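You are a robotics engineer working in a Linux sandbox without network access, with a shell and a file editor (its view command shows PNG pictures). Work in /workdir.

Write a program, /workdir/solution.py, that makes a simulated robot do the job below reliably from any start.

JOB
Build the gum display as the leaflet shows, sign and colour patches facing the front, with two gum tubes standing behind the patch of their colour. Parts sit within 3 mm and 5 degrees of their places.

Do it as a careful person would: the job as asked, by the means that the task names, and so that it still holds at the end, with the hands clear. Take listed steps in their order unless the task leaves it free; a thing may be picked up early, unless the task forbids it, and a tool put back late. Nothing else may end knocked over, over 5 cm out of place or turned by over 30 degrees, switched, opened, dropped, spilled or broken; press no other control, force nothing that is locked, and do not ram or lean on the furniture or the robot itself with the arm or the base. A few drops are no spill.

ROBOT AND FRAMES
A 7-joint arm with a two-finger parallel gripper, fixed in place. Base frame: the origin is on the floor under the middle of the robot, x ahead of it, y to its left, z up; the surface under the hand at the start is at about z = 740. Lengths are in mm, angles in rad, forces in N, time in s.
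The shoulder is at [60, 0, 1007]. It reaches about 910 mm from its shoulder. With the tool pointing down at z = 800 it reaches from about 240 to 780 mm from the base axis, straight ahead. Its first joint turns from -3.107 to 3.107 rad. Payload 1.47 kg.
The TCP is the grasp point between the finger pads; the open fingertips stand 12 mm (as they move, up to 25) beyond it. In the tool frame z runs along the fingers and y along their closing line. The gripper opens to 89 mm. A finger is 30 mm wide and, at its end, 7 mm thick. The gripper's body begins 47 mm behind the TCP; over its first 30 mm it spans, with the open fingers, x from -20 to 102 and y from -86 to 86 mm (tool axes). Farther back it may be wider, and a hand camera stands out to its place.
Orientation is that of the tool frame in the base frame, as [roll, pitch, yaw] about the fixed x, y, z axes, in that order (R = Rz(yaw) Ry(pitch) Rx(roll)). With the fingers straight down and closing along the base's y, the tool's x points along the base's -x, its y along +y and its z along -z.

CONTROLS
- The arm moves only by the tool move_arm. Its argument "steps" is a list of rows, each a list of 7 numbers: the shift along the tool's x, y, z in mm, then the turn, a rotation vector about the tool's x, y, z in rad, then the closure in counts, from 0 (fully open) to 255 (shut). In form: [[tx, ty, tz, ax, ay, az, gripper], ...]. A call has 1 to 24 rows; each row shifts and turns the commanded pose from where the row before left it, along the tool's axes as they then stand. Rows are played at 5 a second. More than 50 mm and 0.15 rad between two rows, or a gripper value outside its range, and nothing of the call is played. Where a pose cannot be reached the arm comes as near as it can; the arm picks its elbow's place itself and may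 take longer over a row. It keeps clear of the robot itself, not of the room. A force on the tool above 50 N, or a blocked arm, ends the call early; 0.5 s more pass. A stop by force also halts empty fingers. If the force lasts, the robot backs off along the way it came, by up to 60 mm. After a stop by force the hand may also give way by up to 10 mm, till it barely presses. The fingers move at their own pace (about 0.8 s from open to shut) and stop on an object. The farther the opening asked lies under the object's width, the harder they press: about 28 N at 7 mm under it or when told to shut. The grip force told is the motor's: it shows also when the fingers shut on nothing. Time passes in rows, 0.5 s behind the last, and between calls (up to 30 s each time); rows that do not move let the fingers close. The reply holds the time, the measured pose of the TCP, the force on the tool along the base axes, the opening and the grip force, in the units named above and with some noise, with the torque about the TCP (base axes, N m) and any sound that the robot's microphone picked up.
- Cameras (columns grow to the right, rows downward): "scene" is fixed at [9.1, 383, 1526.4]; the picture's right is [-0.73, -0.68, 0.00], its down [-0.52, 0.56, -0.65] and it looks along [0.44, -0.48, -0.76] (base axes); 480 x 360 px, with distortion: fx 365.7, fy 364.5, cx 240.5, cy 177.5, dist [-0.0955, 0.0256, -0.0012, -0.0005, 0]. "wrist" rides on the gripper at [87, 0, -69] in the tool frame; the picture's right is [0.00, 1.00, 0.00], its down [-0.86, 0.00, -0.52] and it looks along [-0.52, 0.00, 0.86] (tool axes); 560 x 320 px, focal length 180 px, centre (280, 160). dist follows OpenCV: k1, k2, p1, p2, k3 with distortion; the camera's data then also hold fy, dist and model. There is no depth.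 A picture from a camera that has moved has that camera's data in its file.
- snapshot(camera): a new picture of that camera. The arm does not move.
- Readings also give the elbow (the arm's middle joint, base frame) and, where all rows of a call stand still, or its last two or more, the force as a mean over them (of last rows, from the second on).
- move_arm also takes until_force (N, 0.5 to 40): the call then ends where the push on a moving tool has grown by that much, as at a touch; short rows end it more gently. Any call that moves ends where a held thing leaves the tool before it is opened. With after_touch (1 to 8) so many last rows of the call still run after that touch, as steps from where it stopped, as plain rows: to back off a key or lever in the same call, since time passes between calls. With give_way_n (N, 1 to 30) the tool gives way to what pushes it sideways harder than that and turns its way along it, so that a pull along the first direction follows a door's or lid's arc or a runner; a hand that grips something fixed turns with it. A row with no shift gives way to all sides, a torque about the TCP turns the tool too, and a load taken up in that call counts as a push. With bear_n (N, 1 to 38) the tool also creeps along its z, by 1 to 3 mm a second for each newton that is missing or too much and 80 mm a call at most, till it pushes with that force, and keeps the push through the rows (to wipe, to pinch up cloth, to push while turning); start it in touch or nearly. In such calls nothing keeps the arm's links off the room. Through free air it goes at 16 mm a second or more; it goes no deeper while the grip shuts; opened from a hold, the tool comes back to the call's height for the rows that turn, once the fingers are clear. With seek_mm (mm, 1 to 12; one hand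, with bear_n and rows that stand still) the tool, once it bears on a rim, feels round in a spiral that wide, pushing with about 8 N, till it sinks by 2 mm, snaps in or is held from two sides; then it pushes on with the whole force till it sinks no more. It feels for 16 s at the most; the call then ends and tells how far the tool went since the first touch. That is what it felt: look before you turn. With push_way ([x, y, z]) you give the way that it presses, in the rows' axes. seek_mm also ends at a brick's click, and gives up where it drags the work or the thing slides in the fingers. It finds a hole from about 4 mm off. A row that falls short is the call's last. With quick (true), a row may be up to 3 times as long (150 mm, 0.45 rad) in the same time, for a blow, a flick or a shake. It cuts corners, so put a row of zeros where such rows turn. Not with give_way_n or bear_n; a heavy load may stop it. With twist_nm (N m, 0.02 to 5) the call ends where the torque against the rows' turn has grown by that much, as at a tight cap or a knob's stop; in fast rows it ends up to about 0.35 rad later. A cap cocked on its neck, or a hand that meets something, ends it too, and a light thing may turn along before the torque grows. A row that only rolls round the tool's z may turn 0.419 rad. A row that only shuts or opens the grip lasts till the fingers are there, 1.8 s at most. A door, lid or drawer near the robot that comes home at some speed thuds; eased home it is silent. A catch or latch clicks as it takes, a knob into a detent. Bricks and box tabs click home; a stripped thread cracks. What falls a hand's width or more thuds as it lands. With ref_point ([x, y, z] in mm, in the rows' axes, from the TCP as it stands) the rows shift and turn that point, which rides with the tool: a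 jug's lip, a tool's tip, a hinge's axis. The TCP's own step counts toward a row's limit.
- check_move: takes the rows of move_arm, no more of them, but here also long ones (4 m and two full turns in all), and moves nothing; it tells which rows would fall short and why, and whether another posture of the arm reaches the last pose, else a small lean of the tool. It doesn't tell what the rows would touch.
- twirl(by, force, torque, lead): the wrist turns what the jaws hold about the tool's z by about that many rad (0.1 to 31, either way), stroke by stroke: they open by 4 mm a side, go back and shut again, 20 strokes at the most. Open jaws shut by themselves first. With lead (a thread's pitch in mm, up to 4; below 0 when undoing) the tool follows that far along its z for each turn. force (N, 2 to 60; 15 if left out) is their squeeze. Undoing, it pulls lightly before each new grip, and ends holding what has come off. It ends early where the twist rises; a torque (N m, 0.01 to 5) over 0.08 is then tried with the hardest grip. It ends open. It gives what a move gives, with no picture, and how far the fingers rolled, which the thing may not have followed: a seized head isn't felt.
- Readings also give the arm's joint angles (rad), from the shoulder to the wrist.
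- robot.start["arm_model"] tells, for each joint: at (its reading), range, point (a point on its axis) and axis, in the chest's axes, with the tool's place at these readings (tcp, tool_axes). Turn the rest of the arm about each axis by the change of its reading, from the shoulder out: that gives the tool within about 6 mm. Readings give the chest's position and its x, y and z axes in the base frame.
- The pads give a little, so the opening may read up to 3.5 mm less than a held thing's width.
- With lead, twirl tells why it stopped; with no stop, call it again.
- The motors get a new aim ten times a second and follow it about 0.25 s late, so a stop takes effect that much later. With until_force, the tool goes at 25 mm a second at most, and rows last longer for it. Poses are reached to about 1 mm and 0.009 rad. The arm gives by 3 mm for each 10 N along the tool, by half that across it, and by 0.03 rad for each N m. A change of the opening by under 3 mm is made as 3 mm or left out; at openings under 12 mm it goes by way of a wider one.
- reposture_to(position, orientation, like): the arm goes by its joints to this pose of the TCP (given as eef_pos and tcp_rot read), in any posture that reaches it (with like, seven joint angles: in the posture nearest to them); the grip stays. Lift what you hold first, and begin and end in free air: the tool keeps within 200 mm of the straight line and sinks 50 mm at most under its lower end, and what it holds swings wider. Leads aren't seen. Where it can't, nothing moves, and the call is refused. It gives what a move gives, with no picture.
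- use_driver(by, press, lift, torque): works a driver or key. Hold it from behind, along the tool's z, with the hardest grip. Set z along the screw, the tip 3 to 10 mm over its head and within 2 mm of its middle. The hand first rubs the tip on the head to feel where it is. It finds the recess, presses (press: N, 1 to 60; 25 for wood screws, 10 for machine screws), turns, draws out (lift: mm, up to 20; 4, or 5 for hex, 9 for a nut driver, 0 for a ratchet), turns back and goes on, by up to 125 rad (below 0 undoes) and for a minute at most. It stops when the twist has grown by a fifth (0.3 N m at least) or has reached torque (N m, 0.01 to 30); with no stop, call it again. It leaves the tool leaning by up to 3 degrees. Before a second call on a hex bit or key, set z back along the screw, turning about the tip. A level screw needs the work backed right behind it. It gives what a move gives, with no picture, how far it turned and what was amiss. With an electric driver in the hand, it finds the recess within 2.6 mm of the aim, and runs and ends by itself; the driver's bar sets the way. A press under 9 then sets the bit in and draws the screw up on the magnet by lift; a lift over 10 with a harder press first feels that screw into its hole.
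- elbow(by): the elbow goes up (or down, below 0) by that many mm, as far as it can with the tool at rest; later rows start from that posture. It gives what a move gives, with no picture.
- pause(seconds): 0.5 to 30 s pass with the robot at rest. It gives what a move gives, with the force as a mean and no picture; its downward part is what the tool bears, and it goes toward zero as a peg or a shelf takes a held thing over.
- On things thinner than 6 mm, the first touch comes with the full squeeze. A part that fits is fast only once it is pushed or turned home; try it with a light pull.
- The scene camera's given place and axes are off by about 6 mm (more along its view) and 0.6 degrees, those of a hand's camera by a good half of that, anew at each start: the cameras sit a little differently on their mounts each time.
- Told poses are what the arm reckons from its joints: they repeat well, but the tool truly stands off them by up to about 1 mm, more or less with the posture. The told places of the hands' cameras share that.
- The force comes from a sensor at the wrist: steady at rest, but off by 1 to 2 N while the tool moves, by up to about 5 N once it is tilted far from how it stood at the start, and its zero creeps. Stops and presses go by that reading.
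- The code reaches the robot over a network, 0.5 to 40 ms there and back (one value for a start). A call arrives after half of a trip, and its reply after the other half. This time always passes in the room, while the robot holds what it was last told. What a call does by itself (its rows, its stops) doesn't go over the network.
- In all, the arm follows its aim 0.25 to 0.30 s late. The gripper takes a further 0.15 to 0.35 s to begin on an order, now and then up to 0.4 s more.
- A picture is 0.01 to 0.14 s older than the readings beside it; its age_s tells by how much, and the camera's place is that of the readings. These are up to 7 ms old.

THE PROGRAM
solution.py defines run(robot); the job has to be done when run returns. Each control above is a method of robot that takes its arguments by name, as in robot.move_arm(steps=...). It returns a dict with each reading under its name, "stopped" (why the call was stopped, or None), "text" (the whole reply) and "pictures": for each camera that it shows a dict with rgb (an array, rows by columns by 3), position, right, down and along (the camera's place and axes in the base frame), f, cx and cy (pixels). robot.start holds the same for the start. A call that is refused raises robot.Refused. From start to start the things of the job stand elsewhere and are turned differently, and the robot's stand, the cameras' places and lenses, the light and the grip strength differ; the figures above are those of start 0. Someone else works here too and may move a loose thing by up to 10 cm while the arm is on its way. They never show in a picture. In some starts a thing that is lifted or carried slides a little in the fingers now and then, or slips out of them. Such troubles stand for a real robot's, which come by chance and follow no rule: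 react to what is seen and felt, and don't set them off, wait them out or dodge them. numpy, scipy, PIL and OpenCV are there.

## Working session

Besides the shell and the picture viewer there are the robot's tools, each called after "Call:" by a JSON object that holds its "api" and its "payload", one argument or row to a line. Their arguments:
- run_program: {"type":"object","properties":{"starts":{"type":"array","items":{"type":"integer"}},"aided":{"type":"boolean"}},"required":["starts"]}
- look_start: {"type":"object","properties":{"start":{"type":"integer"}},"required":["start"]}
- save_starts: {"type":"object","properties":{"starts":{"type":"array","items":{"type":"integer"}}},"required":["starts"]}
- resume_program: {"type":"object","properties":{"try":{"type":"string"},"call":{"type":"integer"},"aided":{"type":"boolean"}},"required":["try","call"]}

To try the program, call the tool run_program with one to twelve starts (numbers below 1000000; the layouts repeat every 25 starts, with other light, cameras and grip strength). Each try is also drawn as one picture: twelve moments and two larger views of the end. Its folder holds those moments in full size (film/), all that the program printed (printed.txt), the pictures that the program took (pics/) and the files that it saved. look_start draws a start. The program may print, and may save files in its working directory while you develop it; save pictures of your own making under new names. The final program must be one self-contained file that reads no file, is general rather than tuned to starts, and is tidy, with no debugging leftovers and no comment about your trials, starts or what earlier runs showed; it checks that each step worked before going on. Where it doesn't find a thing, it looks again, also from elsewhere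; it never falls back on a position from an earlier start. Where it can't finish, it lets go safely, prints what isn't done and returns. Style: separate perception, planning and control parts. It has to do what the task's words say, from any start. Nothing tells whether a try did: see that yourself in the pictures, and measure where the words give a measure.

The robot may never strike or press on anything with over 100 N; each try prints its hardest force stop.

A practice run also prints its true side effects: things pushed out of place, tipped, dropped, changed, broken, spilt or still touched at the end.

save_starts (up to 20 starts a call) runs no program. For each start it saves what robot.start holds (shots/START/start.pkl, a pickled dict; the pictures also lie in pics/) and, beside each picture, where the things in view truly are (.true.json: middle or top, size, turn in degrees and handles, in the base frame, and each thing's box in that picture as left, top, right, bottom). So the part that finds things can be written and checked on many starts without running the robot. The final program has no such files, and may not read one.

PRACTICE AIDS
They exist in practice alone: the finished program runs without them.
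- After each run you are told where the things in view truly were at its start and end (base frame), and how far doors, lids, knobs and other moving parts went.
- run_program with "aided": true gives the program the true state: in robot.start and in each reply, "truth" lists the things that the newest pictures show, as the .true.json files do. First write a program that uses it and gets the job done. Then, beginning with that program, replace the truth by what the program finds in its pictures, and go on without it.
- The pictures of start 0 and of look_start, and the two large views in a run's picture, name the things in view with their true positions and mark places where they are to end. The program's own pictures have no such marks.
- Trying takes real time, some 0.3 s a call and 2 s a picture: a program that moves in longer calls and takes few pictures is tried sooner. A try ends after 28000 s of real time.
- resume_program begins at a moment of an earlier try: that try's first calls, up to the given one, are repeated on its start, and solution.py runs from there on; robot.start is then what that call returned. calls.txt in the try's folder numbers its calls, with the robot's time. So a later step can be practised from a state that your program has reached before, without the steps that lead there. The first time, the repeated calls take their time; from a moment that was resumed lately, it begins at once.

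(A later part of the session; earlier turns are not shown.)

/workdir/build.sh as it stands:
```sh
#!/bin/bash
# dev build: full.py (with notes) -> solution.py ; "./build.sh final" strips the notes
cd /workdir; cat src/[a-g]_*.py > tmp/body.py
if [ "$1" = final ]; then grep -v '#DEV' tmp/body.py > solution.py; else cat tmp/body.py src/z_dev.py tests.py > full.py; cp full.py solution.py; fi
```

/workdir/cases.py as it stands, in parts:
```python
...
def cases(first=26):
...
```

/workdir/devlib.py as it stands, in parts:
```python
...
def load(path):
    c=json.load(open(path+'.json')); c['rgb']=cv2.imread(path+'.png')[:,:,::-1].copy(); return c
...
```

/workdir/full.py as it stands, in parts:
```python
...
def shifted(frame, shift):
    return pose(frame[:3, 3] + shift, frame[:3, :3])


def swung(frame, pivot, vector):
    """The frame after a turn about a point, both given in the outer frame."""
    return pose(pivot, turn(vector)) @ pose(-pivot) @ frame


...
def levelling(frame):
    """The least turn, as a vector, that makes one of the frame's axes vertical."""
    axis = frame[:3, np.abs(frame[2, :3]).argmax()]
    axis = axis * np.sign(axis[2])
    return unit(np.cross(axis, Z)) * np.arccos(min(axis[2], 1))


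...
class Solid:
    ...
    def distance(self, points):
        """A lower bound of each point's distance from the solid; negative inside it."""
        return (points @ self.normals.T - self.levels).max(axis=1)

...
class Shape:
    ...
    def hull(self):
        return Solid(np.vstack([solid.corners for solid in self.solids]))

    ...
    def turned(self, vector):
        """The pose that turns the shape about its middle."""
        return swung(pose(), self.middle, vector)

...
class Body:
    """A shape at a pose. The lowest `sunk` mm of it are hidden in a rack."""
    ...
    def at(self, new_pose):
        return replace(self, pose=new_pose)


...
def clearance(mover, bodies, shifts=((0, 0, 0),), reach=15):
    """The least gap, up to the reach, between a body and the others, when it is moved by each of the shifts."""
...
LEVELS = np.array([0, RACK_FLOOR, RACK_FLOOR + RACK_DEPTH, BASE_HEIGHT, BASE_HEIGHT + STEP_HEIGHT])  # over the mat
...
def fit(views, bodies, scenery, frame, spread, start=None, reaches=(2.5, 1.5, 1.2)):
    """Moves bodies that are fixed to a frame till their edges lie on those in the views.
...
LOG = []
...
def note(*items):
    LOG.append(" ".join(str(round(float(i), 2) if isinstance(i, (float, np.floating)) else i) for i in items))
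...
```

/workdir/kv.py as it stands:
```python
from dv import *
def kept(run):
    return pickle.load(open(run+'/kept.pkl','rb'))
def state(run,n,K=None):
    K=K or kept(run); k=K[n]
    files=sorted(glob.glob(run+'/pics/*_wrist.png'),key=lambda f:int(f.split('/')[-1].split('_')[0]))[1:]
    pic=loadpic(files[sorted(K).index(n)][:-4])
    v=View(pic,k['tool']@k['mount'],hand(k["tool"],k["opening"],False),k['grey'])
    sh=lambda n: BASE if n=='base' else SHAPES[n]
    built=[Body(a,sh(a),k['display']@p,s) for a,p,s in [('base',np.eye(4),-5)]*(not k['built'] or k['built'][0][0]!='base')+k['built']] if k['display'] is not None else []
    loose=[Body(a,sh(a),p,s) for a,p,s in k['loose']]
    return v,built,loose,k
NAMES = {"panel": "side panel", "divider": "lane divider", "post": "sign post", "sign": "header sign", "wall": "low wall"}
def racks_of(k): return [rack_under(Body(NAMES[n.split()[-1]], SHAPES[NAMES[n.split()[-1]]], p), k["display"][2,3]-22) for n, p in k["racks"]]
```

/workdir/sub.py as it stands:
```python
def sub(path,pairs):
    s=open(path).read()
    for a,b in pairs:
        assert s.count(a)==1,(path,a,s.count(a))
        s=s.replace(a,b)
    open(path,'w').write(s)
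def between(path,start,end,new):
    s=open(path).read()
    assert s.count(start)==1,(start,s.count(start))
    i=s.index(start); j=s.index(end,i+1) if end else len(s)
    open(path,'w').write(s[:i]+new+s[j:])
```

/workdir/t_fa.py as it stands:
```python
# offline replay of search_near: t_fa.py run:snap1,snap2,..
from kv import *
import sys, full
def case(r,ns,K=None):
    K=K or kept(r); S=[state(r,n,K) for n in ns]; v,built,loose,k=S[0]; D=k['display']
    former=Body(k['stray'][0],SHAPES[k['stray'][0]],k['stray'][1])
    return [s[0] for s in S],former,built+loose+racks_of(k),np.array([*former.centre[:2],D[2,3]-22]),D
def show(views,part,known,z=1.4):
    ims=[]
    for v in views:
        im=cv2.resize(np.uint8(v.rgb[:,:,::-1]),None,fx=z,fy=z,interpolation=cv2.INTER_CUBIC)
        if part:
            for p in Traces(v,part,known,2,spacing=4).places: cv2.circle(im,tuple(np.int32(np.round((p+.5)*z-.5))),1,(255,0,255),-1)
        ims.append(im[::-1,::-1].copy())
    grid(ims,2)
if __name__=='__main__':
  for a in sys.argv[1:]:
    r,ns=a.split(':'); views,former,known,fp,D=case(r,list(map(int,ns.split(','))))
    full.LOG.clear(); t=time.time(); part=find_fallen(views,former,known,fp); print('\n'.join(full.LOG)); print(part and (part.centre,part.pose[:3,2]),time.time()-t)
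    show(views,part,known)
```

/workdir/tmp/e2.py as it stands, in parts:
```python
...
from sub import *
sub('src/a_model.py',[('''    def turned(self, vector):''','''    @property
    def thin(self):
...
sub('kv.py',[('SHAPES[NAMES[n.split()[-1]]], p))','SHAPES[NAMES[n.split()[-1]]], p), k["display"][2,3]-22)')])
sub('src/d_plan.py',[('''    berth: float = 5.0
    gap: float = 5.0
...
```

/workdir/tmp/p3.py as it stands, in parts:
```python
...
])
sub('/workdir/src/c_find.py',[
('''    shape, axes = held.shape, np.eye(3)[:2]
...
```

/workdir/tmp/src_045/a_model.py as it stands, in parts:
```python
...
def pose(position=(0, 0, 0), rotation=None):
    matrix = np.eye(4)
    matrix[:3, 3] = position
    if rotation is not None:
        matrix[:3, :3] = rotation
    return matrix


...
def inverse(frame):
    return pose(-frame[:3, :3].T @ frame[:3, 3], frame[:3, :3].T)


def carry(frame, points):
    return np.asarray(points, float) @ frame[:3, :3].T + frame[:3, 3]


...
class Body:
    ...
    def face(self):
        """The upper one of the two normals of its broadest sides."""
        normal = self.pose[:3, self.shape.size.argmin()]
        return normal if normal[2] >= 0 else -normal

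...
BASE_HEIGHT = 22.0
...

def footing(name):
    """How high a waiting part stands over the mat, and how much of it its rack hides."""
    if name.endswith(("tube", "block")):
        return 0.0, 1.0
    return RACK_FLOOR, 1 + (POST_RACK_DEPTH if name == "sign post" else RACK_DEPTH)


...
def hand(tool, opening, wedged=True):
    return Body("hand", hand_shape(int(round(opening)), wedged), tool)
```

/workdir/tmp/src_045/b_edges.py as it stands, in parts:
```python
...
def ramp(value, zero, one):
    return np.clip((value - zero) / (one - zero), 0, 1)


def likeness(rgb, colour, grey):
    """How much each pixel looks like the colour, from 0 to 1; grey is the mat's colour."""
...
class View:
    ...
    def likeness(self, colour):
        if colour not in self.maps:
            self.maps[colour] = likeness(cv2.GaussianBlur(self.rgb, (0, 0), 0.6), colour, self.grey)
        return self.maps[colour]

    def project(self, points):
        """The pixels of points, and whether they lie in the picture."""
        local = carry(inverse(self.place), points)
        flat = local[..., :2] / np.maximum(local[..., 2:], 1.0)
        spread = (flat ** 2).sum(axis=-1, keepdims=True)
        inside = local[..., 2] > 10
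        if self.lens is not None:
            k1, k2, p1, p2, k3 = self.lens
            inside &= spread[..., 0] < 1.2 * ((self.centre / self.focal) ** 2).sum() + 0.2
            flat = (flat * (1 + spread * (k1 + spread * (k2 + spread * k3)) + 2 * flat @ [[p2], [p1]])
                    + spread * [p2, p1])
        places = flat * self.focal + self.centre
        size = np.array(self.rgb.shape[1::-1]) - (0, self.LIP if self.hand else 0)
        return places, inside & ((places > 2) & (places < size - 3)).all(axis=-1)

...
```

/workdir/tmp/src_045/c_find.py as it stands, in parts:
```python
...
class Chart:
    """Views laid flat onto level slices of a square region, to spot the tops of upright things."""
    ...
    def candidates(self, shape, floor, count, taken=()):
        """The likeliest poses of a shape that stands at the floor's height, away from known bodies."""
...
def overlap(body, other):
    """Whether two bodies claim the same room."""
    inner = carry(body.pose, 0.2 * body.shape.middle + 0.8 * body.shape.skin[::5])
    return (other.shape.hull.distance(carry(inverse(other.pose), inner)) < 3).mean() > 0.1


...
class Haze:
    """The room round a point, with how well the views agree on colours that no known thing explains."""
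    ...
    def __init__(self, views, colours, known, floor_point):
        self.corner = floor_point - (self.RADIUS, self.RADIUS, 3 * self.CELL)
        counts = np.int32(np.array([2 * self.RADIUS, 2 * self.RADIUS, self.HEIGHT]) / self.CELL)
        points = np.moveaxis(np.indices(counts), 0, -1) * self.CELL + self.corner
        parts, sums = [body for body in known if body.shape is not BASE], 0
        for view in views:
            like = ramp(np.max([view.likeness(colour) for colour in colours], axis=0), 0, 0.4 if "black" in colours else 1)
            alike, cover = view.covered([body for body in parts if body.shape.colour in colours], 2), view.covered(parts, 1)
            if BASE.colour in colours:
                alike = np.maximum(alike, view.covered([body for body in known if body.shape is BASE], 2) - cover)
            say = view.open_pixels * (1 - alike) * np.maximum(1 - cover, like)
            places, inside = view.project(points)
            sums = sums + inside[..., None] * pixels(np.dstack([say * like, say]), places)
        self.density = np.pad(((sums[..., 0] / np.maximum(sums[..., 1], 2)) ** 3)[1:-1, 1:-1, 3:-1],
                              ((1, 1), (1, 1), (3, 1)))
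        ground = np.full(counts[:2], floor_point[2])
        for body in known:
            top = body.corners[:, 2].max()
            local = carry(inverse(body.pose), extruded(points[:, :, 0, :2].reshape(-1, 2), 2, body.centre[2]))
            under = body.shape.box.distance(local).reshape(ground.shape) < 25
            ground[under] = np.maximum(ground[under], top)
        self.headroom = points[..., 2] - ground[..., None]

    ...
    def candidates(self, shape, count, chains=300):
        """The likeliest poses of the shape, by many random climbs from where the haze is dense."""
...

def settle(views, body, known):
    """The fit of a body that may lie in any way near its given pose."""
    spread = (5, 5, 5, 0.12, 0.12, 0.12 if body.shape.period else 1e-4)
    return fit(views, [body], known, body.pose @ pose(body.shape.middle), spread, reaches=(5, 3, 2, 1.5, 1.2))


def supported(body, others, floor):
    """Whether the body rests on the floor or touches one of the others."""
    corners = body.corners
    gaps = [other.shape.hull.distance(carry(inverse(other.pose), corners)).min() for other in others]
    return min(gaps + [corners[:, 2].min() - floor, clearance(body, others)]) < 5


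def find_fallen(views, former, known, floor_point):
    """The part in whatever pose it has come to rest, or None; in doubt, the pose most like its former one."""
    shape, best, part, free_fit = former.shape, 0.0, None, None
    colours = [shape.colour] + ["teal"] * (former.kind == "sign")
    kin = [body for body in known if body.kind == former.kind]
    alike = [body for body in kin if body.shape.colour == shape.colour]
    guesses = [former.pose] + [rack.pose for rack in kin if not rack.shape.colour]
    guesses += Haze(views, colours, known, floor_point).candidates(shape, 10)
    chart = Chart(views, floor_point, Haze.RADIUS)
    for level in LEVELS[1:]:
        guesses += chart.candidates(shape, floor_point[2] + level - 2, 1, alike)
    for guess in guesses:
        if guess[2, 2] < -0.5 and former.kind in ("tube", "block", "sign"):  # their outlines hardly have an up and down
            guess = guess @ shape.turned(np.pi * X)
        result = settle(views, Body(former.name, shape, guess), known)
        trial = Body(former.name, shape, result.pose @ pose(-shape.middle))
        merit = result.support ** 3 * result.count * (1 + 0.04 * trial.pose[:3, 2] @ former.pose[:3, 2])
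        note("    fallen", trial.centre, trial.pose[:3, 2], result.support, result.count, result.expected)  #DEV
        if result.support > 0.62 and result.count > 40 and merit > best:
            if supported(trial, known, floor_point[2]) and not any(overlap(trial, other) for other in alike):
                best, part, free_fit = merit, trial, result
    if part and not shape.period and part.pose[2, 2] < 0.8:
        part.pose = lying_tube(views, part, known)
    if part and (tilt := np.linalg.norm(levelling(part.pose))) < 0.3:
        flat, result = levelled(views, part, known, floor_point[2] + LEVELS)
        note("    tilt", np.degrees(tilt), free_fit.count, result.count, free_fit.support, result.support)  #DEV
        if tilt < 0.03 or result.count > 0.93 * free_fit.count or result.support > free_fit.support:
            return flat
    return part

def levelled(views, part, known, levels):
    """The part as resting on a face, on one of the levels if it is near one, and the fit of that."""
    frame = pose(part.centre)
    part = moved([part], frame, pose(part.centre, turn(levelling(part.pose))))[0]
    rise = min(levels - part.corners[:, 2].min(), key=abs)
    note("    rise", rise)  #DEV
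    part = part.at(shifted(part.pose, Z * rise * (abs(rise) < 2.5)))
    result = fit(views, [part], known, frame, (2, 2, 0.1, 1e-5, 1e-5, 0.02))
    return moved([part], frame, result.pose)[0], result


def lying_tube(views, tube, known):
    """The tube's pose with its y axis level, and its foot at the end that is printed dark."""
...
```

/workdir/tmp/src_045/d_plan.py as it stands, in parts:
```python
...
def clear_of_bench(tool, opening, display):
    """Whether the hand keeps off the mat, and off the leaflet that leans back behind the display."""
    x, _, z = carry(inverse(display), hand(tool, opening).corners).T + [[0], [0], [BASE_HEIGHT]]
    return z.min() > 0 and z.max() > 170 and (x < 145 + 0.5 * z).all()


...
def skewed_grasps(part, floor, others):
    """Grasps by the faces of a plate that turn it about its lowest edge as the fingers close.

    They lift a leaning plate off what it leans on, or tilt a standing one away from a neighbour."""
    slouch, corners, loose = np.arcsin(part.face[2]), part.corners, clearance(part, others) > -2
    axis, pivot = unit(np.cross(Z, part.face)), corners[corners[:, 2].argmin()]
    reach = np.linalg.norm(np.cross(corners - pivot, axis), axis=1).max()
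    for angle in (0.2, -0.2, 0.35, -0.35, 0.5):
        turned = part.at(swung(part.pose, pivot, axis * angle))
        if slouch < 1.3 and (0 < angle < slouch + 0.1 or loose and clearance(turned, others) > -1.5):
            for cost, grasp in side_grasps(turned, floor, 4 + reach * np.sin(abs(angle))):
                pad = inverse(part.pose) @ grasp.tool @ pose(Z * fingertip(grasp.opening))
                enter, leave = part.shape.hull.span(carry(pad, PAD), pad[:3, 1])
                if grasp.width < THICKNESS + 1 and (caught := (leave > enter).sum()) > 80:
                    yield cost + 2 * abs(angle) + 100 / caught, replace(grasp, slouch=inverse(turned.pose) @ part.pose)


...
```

```bash
cd /workdir && export OMP_NUM_THREADS=1 OPENBLAS_NUM_THREADS=1 && cat sub.py && python - <<'E'
from sub import *
sub('src/a_model.py',[('''def footing(name):''','''def before_leaflet(points, display):
    """Which of the points lie in front of the leaflet, which leans back behind the display."""
    local = carry(inverse(display), points)
    return local[..., 0] < 145 + 0.5 * (local[..., 2] + BASE_HEIGHT)


def footing(name):''')])
sub('src/d_plan.py',[('''    """Whether the hand keeps off the mat, and off the leaflet that leans back behind the display."""
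    x, _, z = carry(inverse(display), hand(tool, opening).corners).T + [[0], [0], [BASE_HEIGHT]]
    return z.min() > 0 and z.max() > 170 and (x < 145 + 0.5 * z).all()
''','''    """Whether the hand keeps off the mat and the leaflet."""
    corners = hand(tool, opening).corners
    heights = corners[:, 2] - display[2, 3] + BASE_HEIGHT
    return heights.min() > 0 and heights.max() > 170 and before_leaflet(corners, display).all()
''')])
sub('src/b_edges.py',[('''    def project(self, points):''','''    def prominence(self, colour):
        """How much each pixel stands out in the colour. White has to be brighter than the greys round it."""
        if colour != "white":
            return ramp(self.likeness(colour), 0, 0.4 if colour == "black" else 1)
        levels = np.log(cv2.GaussianBlur(self.rgb, (0, 0), 0.8) / self.grey + 1e-3)
        brightness = levels.max(axis=2)
        neutral = ramp(brightness - levels.min(axis=2), 0.22, 0.13) * ramp(levels[..., 1] - levels[..., 2], 0.1, 0.06)
        usual = np.median(np.r_[brightness[(neutral * self.open_pixels > 0.5) & (brightness > -0.3)], 0])
        white = np.float32(neutral * ramp(brightness - usual, 0, 0.3))
        return cv2.morphologyEx(white, cv2.MORPH_CLOSE, np.ones((5, 5), np.uint8))

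    def project(self, points):''')])
sub('src/c_find.py',[('''            like = ramp(np.max([view.likeness(colour) for colour in colours], axis=0), 0, 0.4 if "black" in colours else 1)
''','''            like = np.max([view.prominence(colour) for colour in colours], axis=0)
'''),
('''        self.density = np.pad(((sums[..., 0] / np.maximum(sums[..., 1], 2)) ** 3)[1:-1, 1:-1, 3:-1],
                              ((1, 1), (1, 1), (3, 1)))
''','''        density = (sums[..., 0] / np.maximum(sums[..., 1], 2)) ** 3 * before_leaflet(points, known[0].pose)
        self.density = np.pad(density[1:-1, 1:-1, 3:-1], ((1, 1), (1, 1), (3, 1)))
'''),
('''            if supported(trial, known, floor_point[2]) and not any(overlap(trial, other) for other in alike):
''','''            if (supported(trial, known, floor_point[2]) and before_leaflet(trial.centre, known[0].pose)
                    and not any(overlap(trial, other) for other in alike)):
''')])
sub('src/d_plan.py',[('np.arcsin(part.face[2]), part.corners','np.arcsin(min(part.face[2], 1)), part.corners')])
E
./build.sh
cat > t_reg.py <<'E'
from t_fa import *
C=pickle.load(open('tmp/cases.pkl','rb'))
key=sys.argv[1]; part_i,part_n=(map(int,sys.argv[2].split('/')) if len(sys.argv)>2 else (0,1))
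C=[c for c in C if key=='all' or any(k in c[2] for k in key.split(','))][part_i::part_n]
for r,ns,name,c in C:
    try: views,former,known,fp,D=case(r,ns)
    except Exception as e: print(r,ns,'ERR',e); continue
    full.LOG.clear(); t=time.time(); part=find_fallen(views,former,known,fp)
    d=None if part is None or c is None else np.linalg.norm(part.centre-c)
    print('OK ' if d is not None and d<3 else 'BAD',r[5:]+':'+','.join(map(str,ns)),name,'was',c,'now',part and (part.centre,part.pose[:3,2]),'%.0fs'%(time.time()-t),flush=True)
E
(python t_reg.py white,header 0/2 > tmp/r0.txt &  python t_reg.py white,header 1/2 > tmp/r1.txt; wait); cat tmp/r0.txt tmp/r1.txt
```

```text
def sub(path,pairs):
    s=open(path).read()
    for a,b in pairs:
        assert s.count(a)==1,(path,a,s.count(a))
        s=s.replace(a,b)
    open(path,'w').write(s)
def between(path,start,end,new):
    s=open(path).read()
    assert s.count(start)==1,(start,s.count(start))
    i=s.index(start); j=s.index(end,i+1) if end else len(s)
    open(path,'w').write(s[:i]+new+s[j:])
OK  026_start0:120,123,127,130 white gum tube was [ 354.3  -114.89  785.89] now (array([ 354.29, -114.89,  785.89]), array([-0.,  0.,  1.])) 3s
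OK  036_start15:402,405,409,412 header sign was [580.67 297.78 902.28] now (array([580.71, 297.75, 902.33]), array([ 0.05, -0.05,  1.  ])) 6s
OK  036_start15:483,487,491,495 header sign was [581.   297.44 902.41] now (array([581.  , 297.44, 902.61]), array([ 0.06, -0.05,  1.  ])) 6s
BAD 036_start15:550,553,556,559 header sign was [313.72 317.82 803.42] now None 5s
BAD 036_start15:696,699,702,705 header sign was [666.68 382.57 800.2 ] now None 5s
OK  038_start116:460,463,466,469 header sign was [ 338.27 -142.71  785.07] now (array([ 338.27, -142.71,  785.07]), array([-0.,  0.,  1.])) 5s
OK  040_start200:439,442,445,449 white gum tube was [ 337.74 -115.76  787.26] now (array([ 337.72, -115.76,  787.25]), array([-0.,  0.,  1.])) 3s
OK  040_start214:444,447,450,453 white gum tube was [390.46 226.69 786.58] now (array([390.46, 226.69, 786.58]), array([-0.,  0.,  1.])) 3s
BAD 045_start300:1084,1087,1090,1093 white gum tube was None now (array([ 424.41, -200.35,  774.44]), array([ 0.44, -0.89, -0.17])) 3s
OK  045_start303:765,768,771,774 white gum tube was [ 331.65 -166.91  786.84] now (array([ 331.65, -166.91,  786.84]), array([-0., -0.,  1.])) 3s
BAD 045_start303:1391,1394,1397,1400 white gum tube was None now None 3s
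OK  045_start307:623,626,629,632 white gum tube was [385.47 178.48 785.9 ] now (array([385.46, 178.49, 785.9 ]), array([ 0., -0.,  1.])) 3s
OK  026_start6:168,171,174,177 white gum tube was [344.25 217.22 786.76] now (array([344.25, 217.22, 786.76]), array([-0.,  0.,  1.])) 3s
BAD 036_start15:440,443,446,449 header sign was [312.72 316.45 788.2 ] now (array([312.79, 316.51, 784.21]), array([0., 0., 1.])) 6s
BAD 036_start15:526,529,532,535 header sign was [304.12 308.28 848.22] now (array([312.35, 316.72, 788.21]), array([-0.,  0.,  1.])) 6s
BAD 036_start15:591,594,597,600 header sign was [308.72 324.26 857.2 ] now None 6s
OK  038_start116:193,197,200,203 header sign was [ 318.03 -216.9   788.08] now (array([ 318.03, -216.9 ,  788.08]), array([0.  , 0.03, 1.  ])) 6s
OK  038_start119:483,486,491,496 header sign was [650.14 369.56 898.03] now (array([649.85, 369.6 , 898.02]), array([ 0., -0.,  1.])) 6s
BAD 040_start211:744,747,750,753 white gum tube was None now None 3s
OK  040_start216:174,177,180,183 header sign was [ 333.36 -215.01  784.81] now (array([ 333.36, -215.01,  784.81]), array([-0.,  0.,  1.])) 6s
BAD 045_start301:741,745,748,751 white gum tube was None now (array([486.06, 332.82, 846.02]), array([0.28, 0.74, 0.61])) 3s
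OK  045_start303:1348,1351,1354,1357 white gum tube was [ 498.87 -167.45  806.55] now (array([ 498.87, -167.45,  806.55]), array([ 0.16, -0.02,  0.99])) 3s
OK  045_start304:565,568,572,575 white gum tube was [374.88 239.43 786.75] now (array([374.89, 239.43, 786.75]), array([-0., -0.,  1.])) 3s
```

```bash
cd /workdir && export OMP_NUM_THREADS=1 OPENBLAS_NUM_THREADS=1 && python t_fa.py runs/045_start301:741,745,748,751 | tail -22 && cp tmp/a.png tmp/b.png && python t_fa.py runs/036_start15:550,553,556,559 | tail -26
```

```text
    guess [479.2  316.89 831.55] [0.43 0.38 0.82] 0.55
    guess [473.72 314.2  832.46] [-0.5  -0.42 -0.76] 0.55
    guess [477.88 313.37 816.5 ] [-0.1  -0.28 -0.96] 0.54
    guess [479.31 320.7  843.28] [-0.54 -0.28 -0.8 ] 0.54
    guess [484.71 329.93 846.36] [0.35 0.65 0.68] 0.47
    fallen [510.49 342.2  782.06] [-0.1  -0.17  0.98] 0.37 37 97
    fallen [486.6  325.67 856.18] [0.24 0.38 0.89] 0.43 115 261
    fallen [484.05 321.79 845.86] [0.25 0.33 0.91] 0.34 87 236
    fallen [485.07 322.24 843.9 ] [0.41 0.32 0.85] 0.38 89 235
    fallen [496.29 325.87 856.34] [0.54 0.35 0.76] 0.37 114 287
    fallen [482.84 318.81 833.03] [0.21 0.33 0.92] 0.38 84 215
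    fallen [478.47 319.92 828.32] [0.39 0.36 0.85] 0.3 72 217
    fallen [477.21 314.46 828.65] [0.43 0.47 0.77] 0.32 86 245
    fallen [477.34 312.54 814.91] [0.16 0.29 0.95] 0.42 81 184
    fallen [481.15 320.79 840.23] [0.44 0.3  0.84] 0.32 77 228
    fallen [486.06 332.82 846.02] [0.28 0.74 0.61] 0.89 267 289
    fallen [472.38 310.62 793.87] [0.09 0.06 0.99] 0.45 82 163
    fallen [481.78 313.68 800.01] [-0.1  -0.07  0.99] 0.53 91 162
    fallen [473.54 314.95 804.47] [0.22 0.12 0.97] 0.45 80 174
    fallen [571.53 168.24 837.12] [-0.05 -0.05  1.  ] 0.32 65 203
    tube ends 1193.8
(array([486.06, 332.82, 846.02]), array([0.28, 0.74, 0.61])) 3.436264753341675
    guess [272.08 358.09 786.05] [-0.14 -0.11  0.98] 0.54
    guess [322.97 307.45 785.04] [ 0.08  0.19 -0.98] 0.53
    guess [325.24 299.38 800.59] [ 0.21  0.06 -0.98] 0.52
    guess [267.61 359.08 797.3 ] [ 0.31 -0.07 -0.95] 0.52
    guess [259.22 371.55 784.62] [ 0.12  0.14 -0.98] 0.51
    guess [285.39 350.09 763.77] [-0.62  0.48  0.61] 0.5
    guess [263.81 362.36 801.45] [ 0.09  0.18 -0.98] 0.5
    guess [301.03 332.79 771.04] [-0.71  0.7   0.1 ] 0.49
    guess [291.84 341.15 778.49] [-0.7   0.58  0.42] 0.48
    fallen [305.19 308.15 853.97] [-0.06 -0.08  0.99] 0.41 231 352
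    fallen [317.09 323.14 784.52] [-0.1  -0.19  0.98] 0.35 9 23
    fallen [270.5  364.7  787.74] [-0.07 -0.09  0.99] 0.35 22 41
    fallen [268.46 363.3  786.2 ] [-0.12 -0.15  0.98] 0.37 26 45
    fallen [323.97 306.21 785.42] [-0.04 -0.16  0.99] 0.26 6 17
    fallen [322.73 300.66 797.11] [-0.2  -0.05  0.98] 0.3 26 55
    fallen [262.88 360.89 800.69] [-0.32 -0.06  0.95] 0.3 56 122
    fallen [258.01 373.52 787.8 ] [-0.24 -0.03  0.97] 0.42 43 76
    fallen [284.29 352.56 765.73] [-0.6   0.46  0.66] 0.48 18 37
    fallen [260.87 361.08 799.89] [-0.12 -0.13  0.98] 0.48 34 66
    fallen [302.35 334.45 792.55] [-0.72  0.65  0.24] 0.53 106 191
    fallen [297.95 342.1  778.66] [-0.69  0.54  0.48] 0.58 50 75
    fallen [318.29 317.96 787.67] [-0.1   0.03  0.99] 0.64 12 18
    fallen [315.75 319.61 803.96] [-0.17 -0.16  0.97] 0.6 51 72
    fallen [312.63 316.86 795.09] [-0.08 -0.01  1.  ] 0.75 18 22
    fallen [231.85 247.79 819.88] [0.13 0.12 0.98] 0.55 161 175
None 6.128611326217651
```

View /workdir/tmp/b.png

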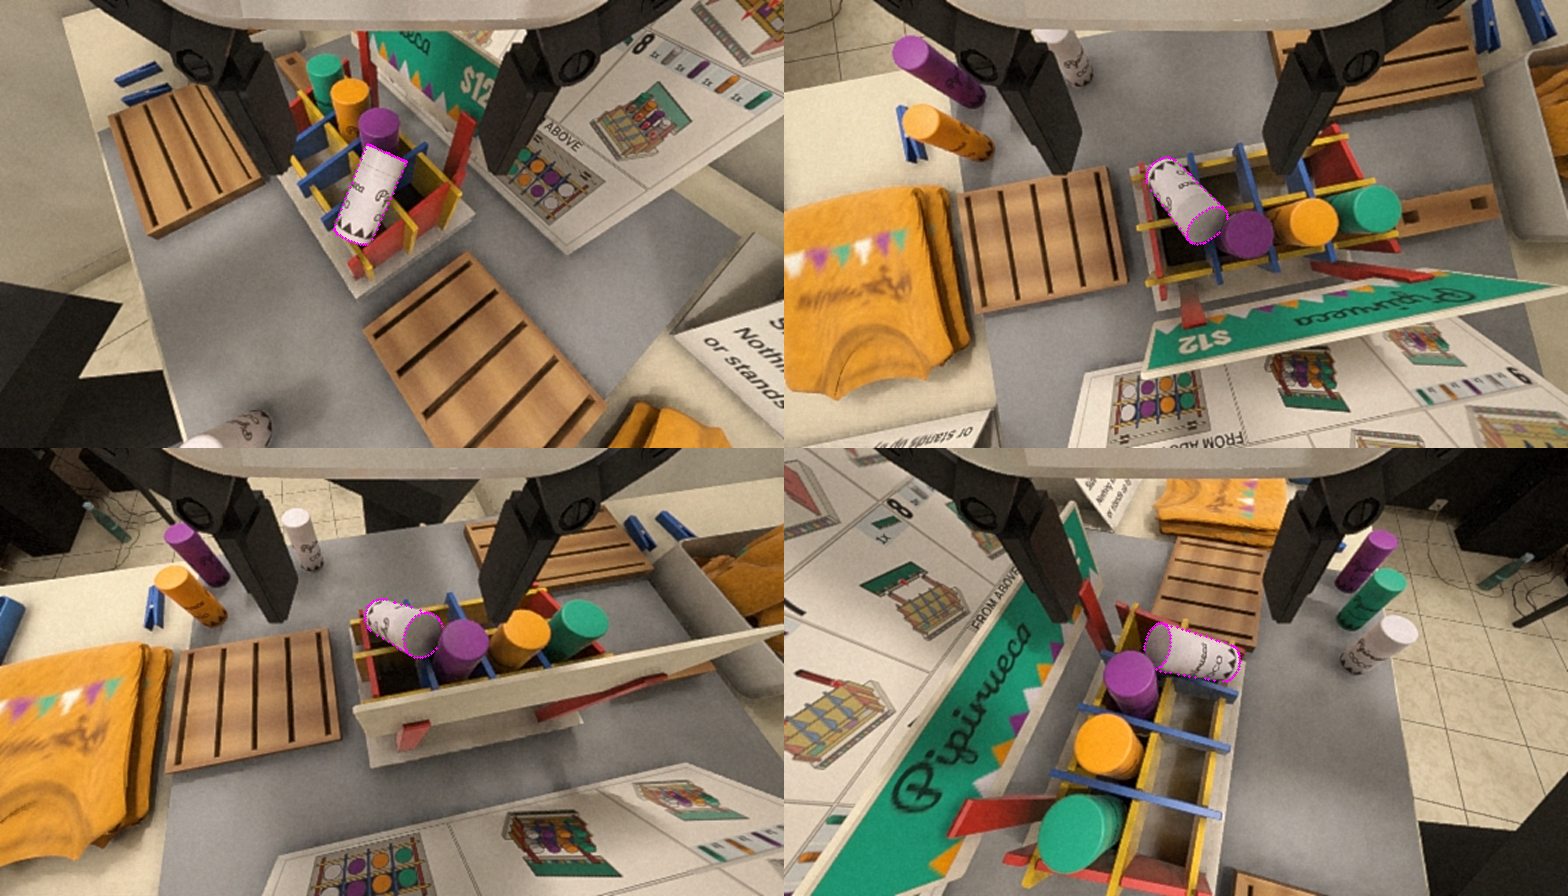

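View /workdir/tmp/a.png

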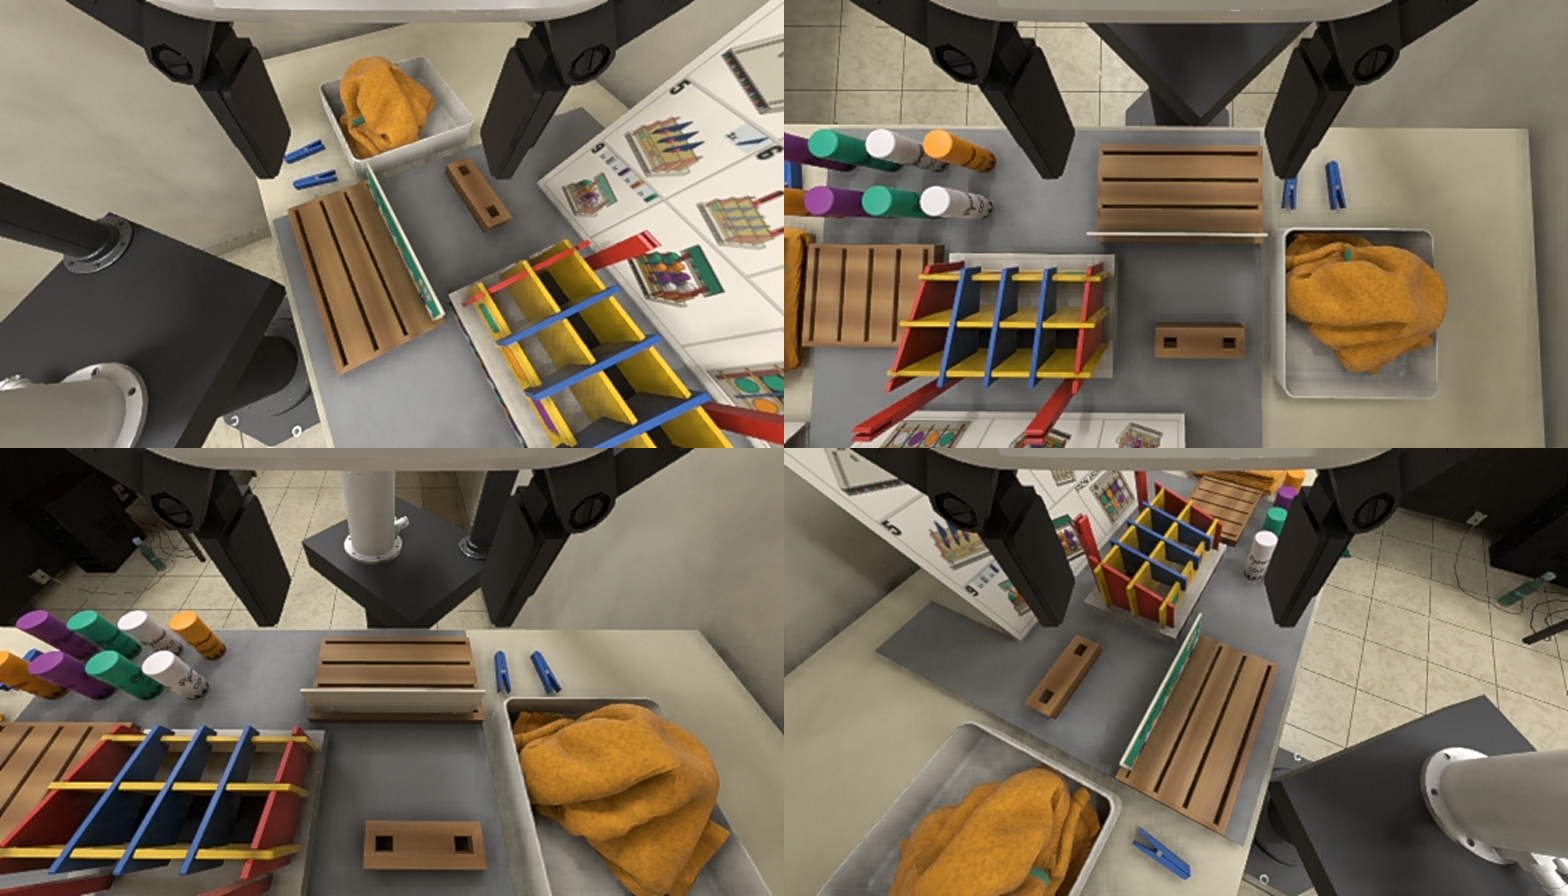

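```bash
cd /workdir && export OMP_NUM_THREADS=1 OPENBLAS_NUM_THREADS=1 && python - <<'E'
from sub import *
between('src/c_find.py','def settle(views, body, known):','def levelled(','''def settle(views, body, known):
    """A body that may lie in any way near its given pose, as it fits the views, and that fit."""
    shape = body.shape
    if body.pose[2, 2] < -0.5 and body.kind in ("tube", "block", "sign"):  # their outlines hardly have an up and down
        body = body.at(body.pose @ shape.turned(np.pi * X))
    spread = (5, 5, 5, 0.12, 0.12, 0.12 if shape.period else 1e-4)
    result = fit(views, [body], known, body.pose @ pose(shape.middle), spread, reaches=(5, 3, 2, 1.5, 1.2))
    note("    fallen", result.pose[:3, 3], result.pose[:3, 2], result.support, result.count, result.expected)  #DEV
    return body.at(result.pose @ pose(-shape.middle)), result


def supported(body, others, floor):
    """Whether the body rests on the floor or touches one of the others."""
    corners = body.corners
    gaps = [other.shape.hull.distance(carry(inverse(other.pose), corners)).min() for other in others]
    return min(gaps + [corners[:, 2].min() - floor, clearance(body, others)]) < 5


def guesses_for(views, former, known, floor_point):
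    """Rough poses for a fallen part: its former one, its racks, and where its colour or its top shows."""
    shape = former.shape
    kin = [body for body in known if body.kind == former.kind]
    guesses = [former.pose] + [rack.pose for rack in kin if not rack.shape.colour]
    guesses += Haze(views, [shape.colour] + ["teal"] * (former.kind == "sign"), known, floor_point).candidates(shape, 12)
    chart = Chart(views, floor_point, Haze.RADIUS)
    for level in LEVELS[1:]:
        guesses += chart.candidates(shape, floor_point[2] + level - 2, 1, [body for body in kin if body.shape is shape])
    return guesses


def find_fallen(views, former, known, floor_point):
    """The part in whatever pose it has come to rest, or None; in doubt, the pose most like its former one.

    The first of the known bodies is the base."""
    shape, random, trials = former.shape, np.random.default_rng(0), []
    twins = [body for body in known if body.kind == former.kind and body.shape.colour == shape.colour]
    guesses = guesses_for(views, former, known, floor_point)
    for _ in range(4):
        for guess in guesses:
            trial, result = settle(views, Body(former.name, shape, guess), known)
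            merit = result.support ** 3 * result.count * (1 + 0.04 * trial.pose[:3, 2] @ former.pose[:3, 2])
            if (result.count > 40 and before_leaflet(trial.centre, known[0].pose)
                    and supported(trial, known, floor_point[2]) and not any(overlap(trial, twin) for twin in twins)):
                trials.append((merit, trial, result))
        trials.sort(key=lambda trial: -trial[0])
        if not trials or trials[0][2].support > 0.8:
            break
        guesses = [swung(shifted(trial.pose, random.normal(0, 4, 3)), trial.centre, random.normal(0, 0.15, 3))
                   for _, trial, _ in trials[:4] * 3]
    part, free_fit = next(((trial, result) for _, trial, result in trials if result.support > 0.62), (None, None))
    note("    best", *[(round(t[2].support, 2), t[2].count) for t in trials[:1]])  #DEV
    if part and not shape.period and part.pose[2, 2] < 0.8:
        part.pose = lying_tube(views, part, known)
    if part and (tilt := np.linalg.norm(levelling(part.pose))) < 0.3:
        flat, result = levelled(views, part, known, floor_point[2] + LEVELS)
        note("    tilt", np.degrees(tilt), free_fit.count, result.count, free_fit.support, result.support)  #DEV
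        if tilt < 0.03 or result.count > 0.93 * free_fit.count or result.support > free_fit.support:
            return flat
    return part


''')
sub('t_reg.py',[("'%.0fs'%(time.time()-t),","[l for l in full.LOG if 'best' in l],'%.0fs'%(time.time()-t),")])
E
./build.sh
(timeout 570 python t_reg.py all 0/2 > tmp/r0.txt &  timeout 570 python t_reg.py all 1/2 > tmp/r1.txt; wait); cat tmp/r0.txt tmp/r1.txt | cut -c1-3 | sort | uniq -c; grep -h BAD tmp/r0.txt tmp/r1.txt | sed 's/array//g' | sort
```

```text
     32 BAD
    165 OK 
BAD 030_start18:381,384,387,390 sign post was [349.6  555.76 816.42] now (([349.63, 555.66, 820.43]), ([ 0.,  0., -1.])) ['    best (0.95, 95)'] 4s
BAD 035_start0:774,778,781,784 tall wall was [355.43 156.67 779.26] now None ['    best (0.4, 133)'] 14s
BAD 035_start0:880,883,886,889 tall wall was [368.5  157.8  779.87] now None ['    best (0.6, 148)'] 14s
BAD 035_start6:255,258,261,264 sign post was [471.43 336.05 838.39] now (([471.42, 336.07, 832.41]), ([-0., -0.,  1.])) ['    best (0.87, 116)'] 4s
BAD 035_start6:368,371,374,377 tall wall was [246.44 396.77 789.88] now None ['    best (0.51, 166)'] 13s
BAD 035_start6:394,398,401,405 tall wall was [246.01 397.99 785.89] now None ['    best (0.43, 150)'] 13s
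BAD 035_start6:428,431,434,438 tall wall was [246.15 363.28 779.45] now None ['    best (0.32, 112)'] 12s
BAD 036_start15:440,443,446,449 header sign was [312.72 316.45 788.2 ] now (([312.79, 316.51, 784.21]), ([0., 0., 1.])) ['    best (0.91, 198)'] 6s
BAD 036_start15:526,529,532,535 header sign was [304.12 308.28 848.22] now (([312.35, 316.72, 788.21]), ([-0.,  0.,  1.])) ['    best (0.92, 194)'] 6s
BAD 036_start15:550,553,556,559 header sign was [313.72 317.82 803.42] now None ['    best (0.53, 106)'] 11s
BAD 036_start15:591,594,597,600 header sign was [308.72 324.26 857.2 ] now None ['    best (0.55, 95)'] 11s
BAD 036_start15:696,699,702,705 header sign was [666.68 382.57 800.2 ] now None ['    best (0.57, 105)'] 10s
BAD 038_start109:1002,1005,1009,1012 teal gum tube was None now None ['    best'] 1s
BAD 038_start109:1094,1097,1100,1103 teal gum tube was None now None ['    best'] 1s
BAD 038_start109:1184,1187,1190,1193 teal gum tube was None now None ['    best'] 1s
BAD 038_start109:1273,1276,1279,1282 teal gum tube was None now None ['    best'] 1s
BAD 038_start109:1363,1366,1369,1372 teal gum tube was None now None ['    best'] 1s
BAD 038_start109:1453,1456,1459,1462 teal gum tube was None now None ['    best'] 1s
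BAD 038_start109:1544,1547,1550,1553 teal gum tube was None now None ['    best'] 1s
BAD 038_start109:1634,1637,1640,1643 teal gum tube was None now None ['    best'] 1s
BAD 038_start109:543,546,549,552 teal gum tube was None now None ['    best'] 1s
BAD 038_start109:638,641,644,647 teal gum tube was None now None ['    best'] 1s
BAD 038_start109:729,732,735,738 teal gum tube was None now None ['    best'] 1s
BAD 038_start109:820,823,826,829 teal gum tube was None now None ['    best'] 1s
BAD 038_start109:910,913,916,920 teal gum tube was None now None ['    best'] 1s
BAD 038_start116:193,197,200,203 header sign was [ 318.03 -216.9   788.08] now (([ 325.16, -215.96,  784.86]), ([-0.23,  0.  ,  0.97])) ['    best (0.82, 221)'] 7s
BAD 040_start211:744,747,750,753 white gum tube was None now None ['    best (0.31, 98)'] 6s
BAD 045_start300:1084,1087,1090,1093 white gum tube was None now (([ 424.06, -197.65,  780.96]), ([ 0.45, -0.89,  0.  ])) ['    best (0.9, 296)'] 4s
BAD 045_start301:741,745,748,751 white gum tube was None now (([486.06, 332.82, 846.02]), ([0.28, 0.74, 0.61])) ['    best (0.89, 267)'] 3s
BAD 045_start303:1129,1133,1136,1139 orange gum tube was None now None ['    best (0.35, 66)'] 6s
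BAD 045_start303:1348,1351,1354,1357 white gum tube was [ 498.87 -167.45  806.55] now (([ 496.62, -177.16,  808.16]), ([0.22, 0.28, 0.94])) ['    best (0.61, 141)'] 6s
BAD 045_start303:1391,1394,1397,1400 white gum tube was None now None ['    best (0.44, 114)'] 6s
```

```bash
cd /workdir && export OMP_NUM_THREADS=1 OPENBLAS_NUM_THREADS=1 && python t_fa.py runs/045_start303:1348,1351,1354,1357 | tail -3 && cp tmp/a.png tmp/b.png && python t_fa.py runs/038_start116:193,197,200,203 | tail -26; cp tmp/a.png tmp/c.png;  python t_fa.py runs/045_start300:1084,1087,1090,1093 | tail -22; cat tmp/r0.txt tmp/r1.txt | grep '^OK' | grep -o 'best ([0-9.]*' | cut -c7- | sort -n | head -20 | xargs
```

```text
    fallen [ 524.88 -158.5   865.88] [0.58 0.04 0.82] 0.43 114 261
    best (0.61, 141)
(array([ 496.62, -177.16,  808.16]), array([0.22, 0.28, 0.94])) 6.520423173904419
    fallen [ 320.15 -214.74  761.09] [0.17 0.27 0.95] 0.37 45 123
    fallen [ 328.69 -213.89  789.77] [ 0.08 -0.4   0.91] 0.32 63 152
    fallen [ 328.2  -195.34  817.53] [ 0.09 -0.24  0.97] 0.29 117 346
    fallen [ 315.14 -283.75  745.06] [ 0.06 -0.83  0.56] 0.43 45 106
    fallen [ 320.96 -254.01  803.96] [ 0.11 -0.78  0.62] 0.42 93 222
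    fallen [ 328.25 -206.67  854.16] [-0.06  1.   -0.05] 0.36 108 299
    fallen [ 318.03 -216.9   788.08] [0.   0.03 1.  ] 0.66 220 308
    fallen [ 316.26 -212.91  791.61] [ 0.06 -0.09  0.99] 0.55 195 300
    fallen [ 323.59 -202.88  806.23] [-0.09 -0.    1.  ] 0.4 254 404
    fallen [ 325.13 -192.45  835.64] [-0.02 -0.03  1.  ] 0.36 177 447
    fallen [ 322.78 -216.52  796.27] [-0.19  0.    0.98] 0.46 188 363
    fallen [ 325.16 -215.96  784.86] [-0.23  0.    0.97] 0.82 221 254
    fallen [ 315.71 -208.98  796.76] [-0.1   0.18  0.98] 0.42 181 372
    fallen [397.7   59.49 792.28] [-0.06 -0.28  0.96] 0.51 82 118
    fallen [ 322.78 -216.54  782.19] [-0.16  0.03  0.99] 0.73 191 260
    fallen [ 313.4  -217.1   791.31] [ 0.12 -0.09  0.99] 0.51 150 209
    fallen [ 322.46 -208.45  815.92] [-0.27 -0.27  0.92] 0.34 116 343
    fallen [398.01  62.25 797.36] [ 0.15 -0.01  0.99] 0.17 17 103
    fallen [ 326.73 -210.45  789.62] [-0.09  0.14  0.99] 0.38 125 295
    fallen [ 311.67 -217.89  792.83] [-0.04 -0.03  1.  ] 0.34 114 328
    fallen [ 321.99 -211.31  811.58] [-0.07  0.09  0.99] 0.34 189 415
    fallen [400.12  63.21 795.88] [0.02 0.08 1.  ] 0.22 24 113
    best (0.82, 221)
    rise 0.18
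    tilt 13.43 221 120 0.82 0.44
(array([ 325.16, -215.96,  784.86]), array([-0.23,  0.  ,  0.97])) 7.595415115356445
    fallen [ 426.5  -203.37  784.63] [-0.26  0.72  0.64] 0.48 130 261
    fallen [ 247.67 -120.07  790.82] [-0.01 -0.01  1.  ] 0.19 50 250
    fallen [246.89 -74.77 802.46] [0.1  0.04 0.99] 0.25 59 231
    fallen [252.69 -71.89 809.97] [ 0.09 -0.03  1.  ] 0.23 53 231
    fallen [226.43 -16.63 835.73] [ 0.06 -0.    1.  ] 0.14 41 227
    fallen [ 425.21 -201.87  777.3 ] [-0.44  0.9   0.08] 0.62 206 315
    fallen [ 424.66 -198.86  776.16] [-0.45  0.86 -0.24] 0.49 163 305
    fallen [ 423.25 -201.47  775.44] [-0.41  0.9  -0.16] 0.52 165 297
    fallen [ 427.69 -202.61  787.82] [-0.33  0.7   0.64] 0.42 115 268
    fallen [ 424.12 -197.56  781.06] [-0.45  0.89 -0.02] 0.89 294 316
    fallen [ 424.07 -197.6   781.12] [-0.46  0.89 -0.02] 0.89 296 317
    fallen [ 422.71 -201.16  775.36] [-0.53  0.83 -0.19] 0.57 172 294
    fallen [ 427.54 -202.82  783.63] [-0.28  0.72  0.64] 0.45 121 263
    fallen [ 428.25 -197.15  772.58] [-0.5   0.86  0.05] 0.48 156 293
    fallen [ 424.11 -197.55  781.12] [-0.45  0.89 -0.02] 0.9 296 318
    fallen [ 426.69 -202.89  781.34] [-0.46  0.89 -0.03] 0.64 212 317
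    fallen [ 427.54 -197.57  788.74] [-0.3   0.9   0.31] 0.46 160 322
    best (0.9, 296)
    tube ends -3048.0
    rise -0.18
    tilt 1.04 296 286 0.9 0.89
(array([ 424.06, -197.65,  780.96]), array([ 0.45, -0.89,  0.  ])) 4.411011457443237
0.63 0.71 0.74 0.76 0.77 0.8 0.8 0.81 0.81 0.81 0.81 0.81 0.82 0.82 0.82 0.82 0.83 0.83 0.83 0.84
```

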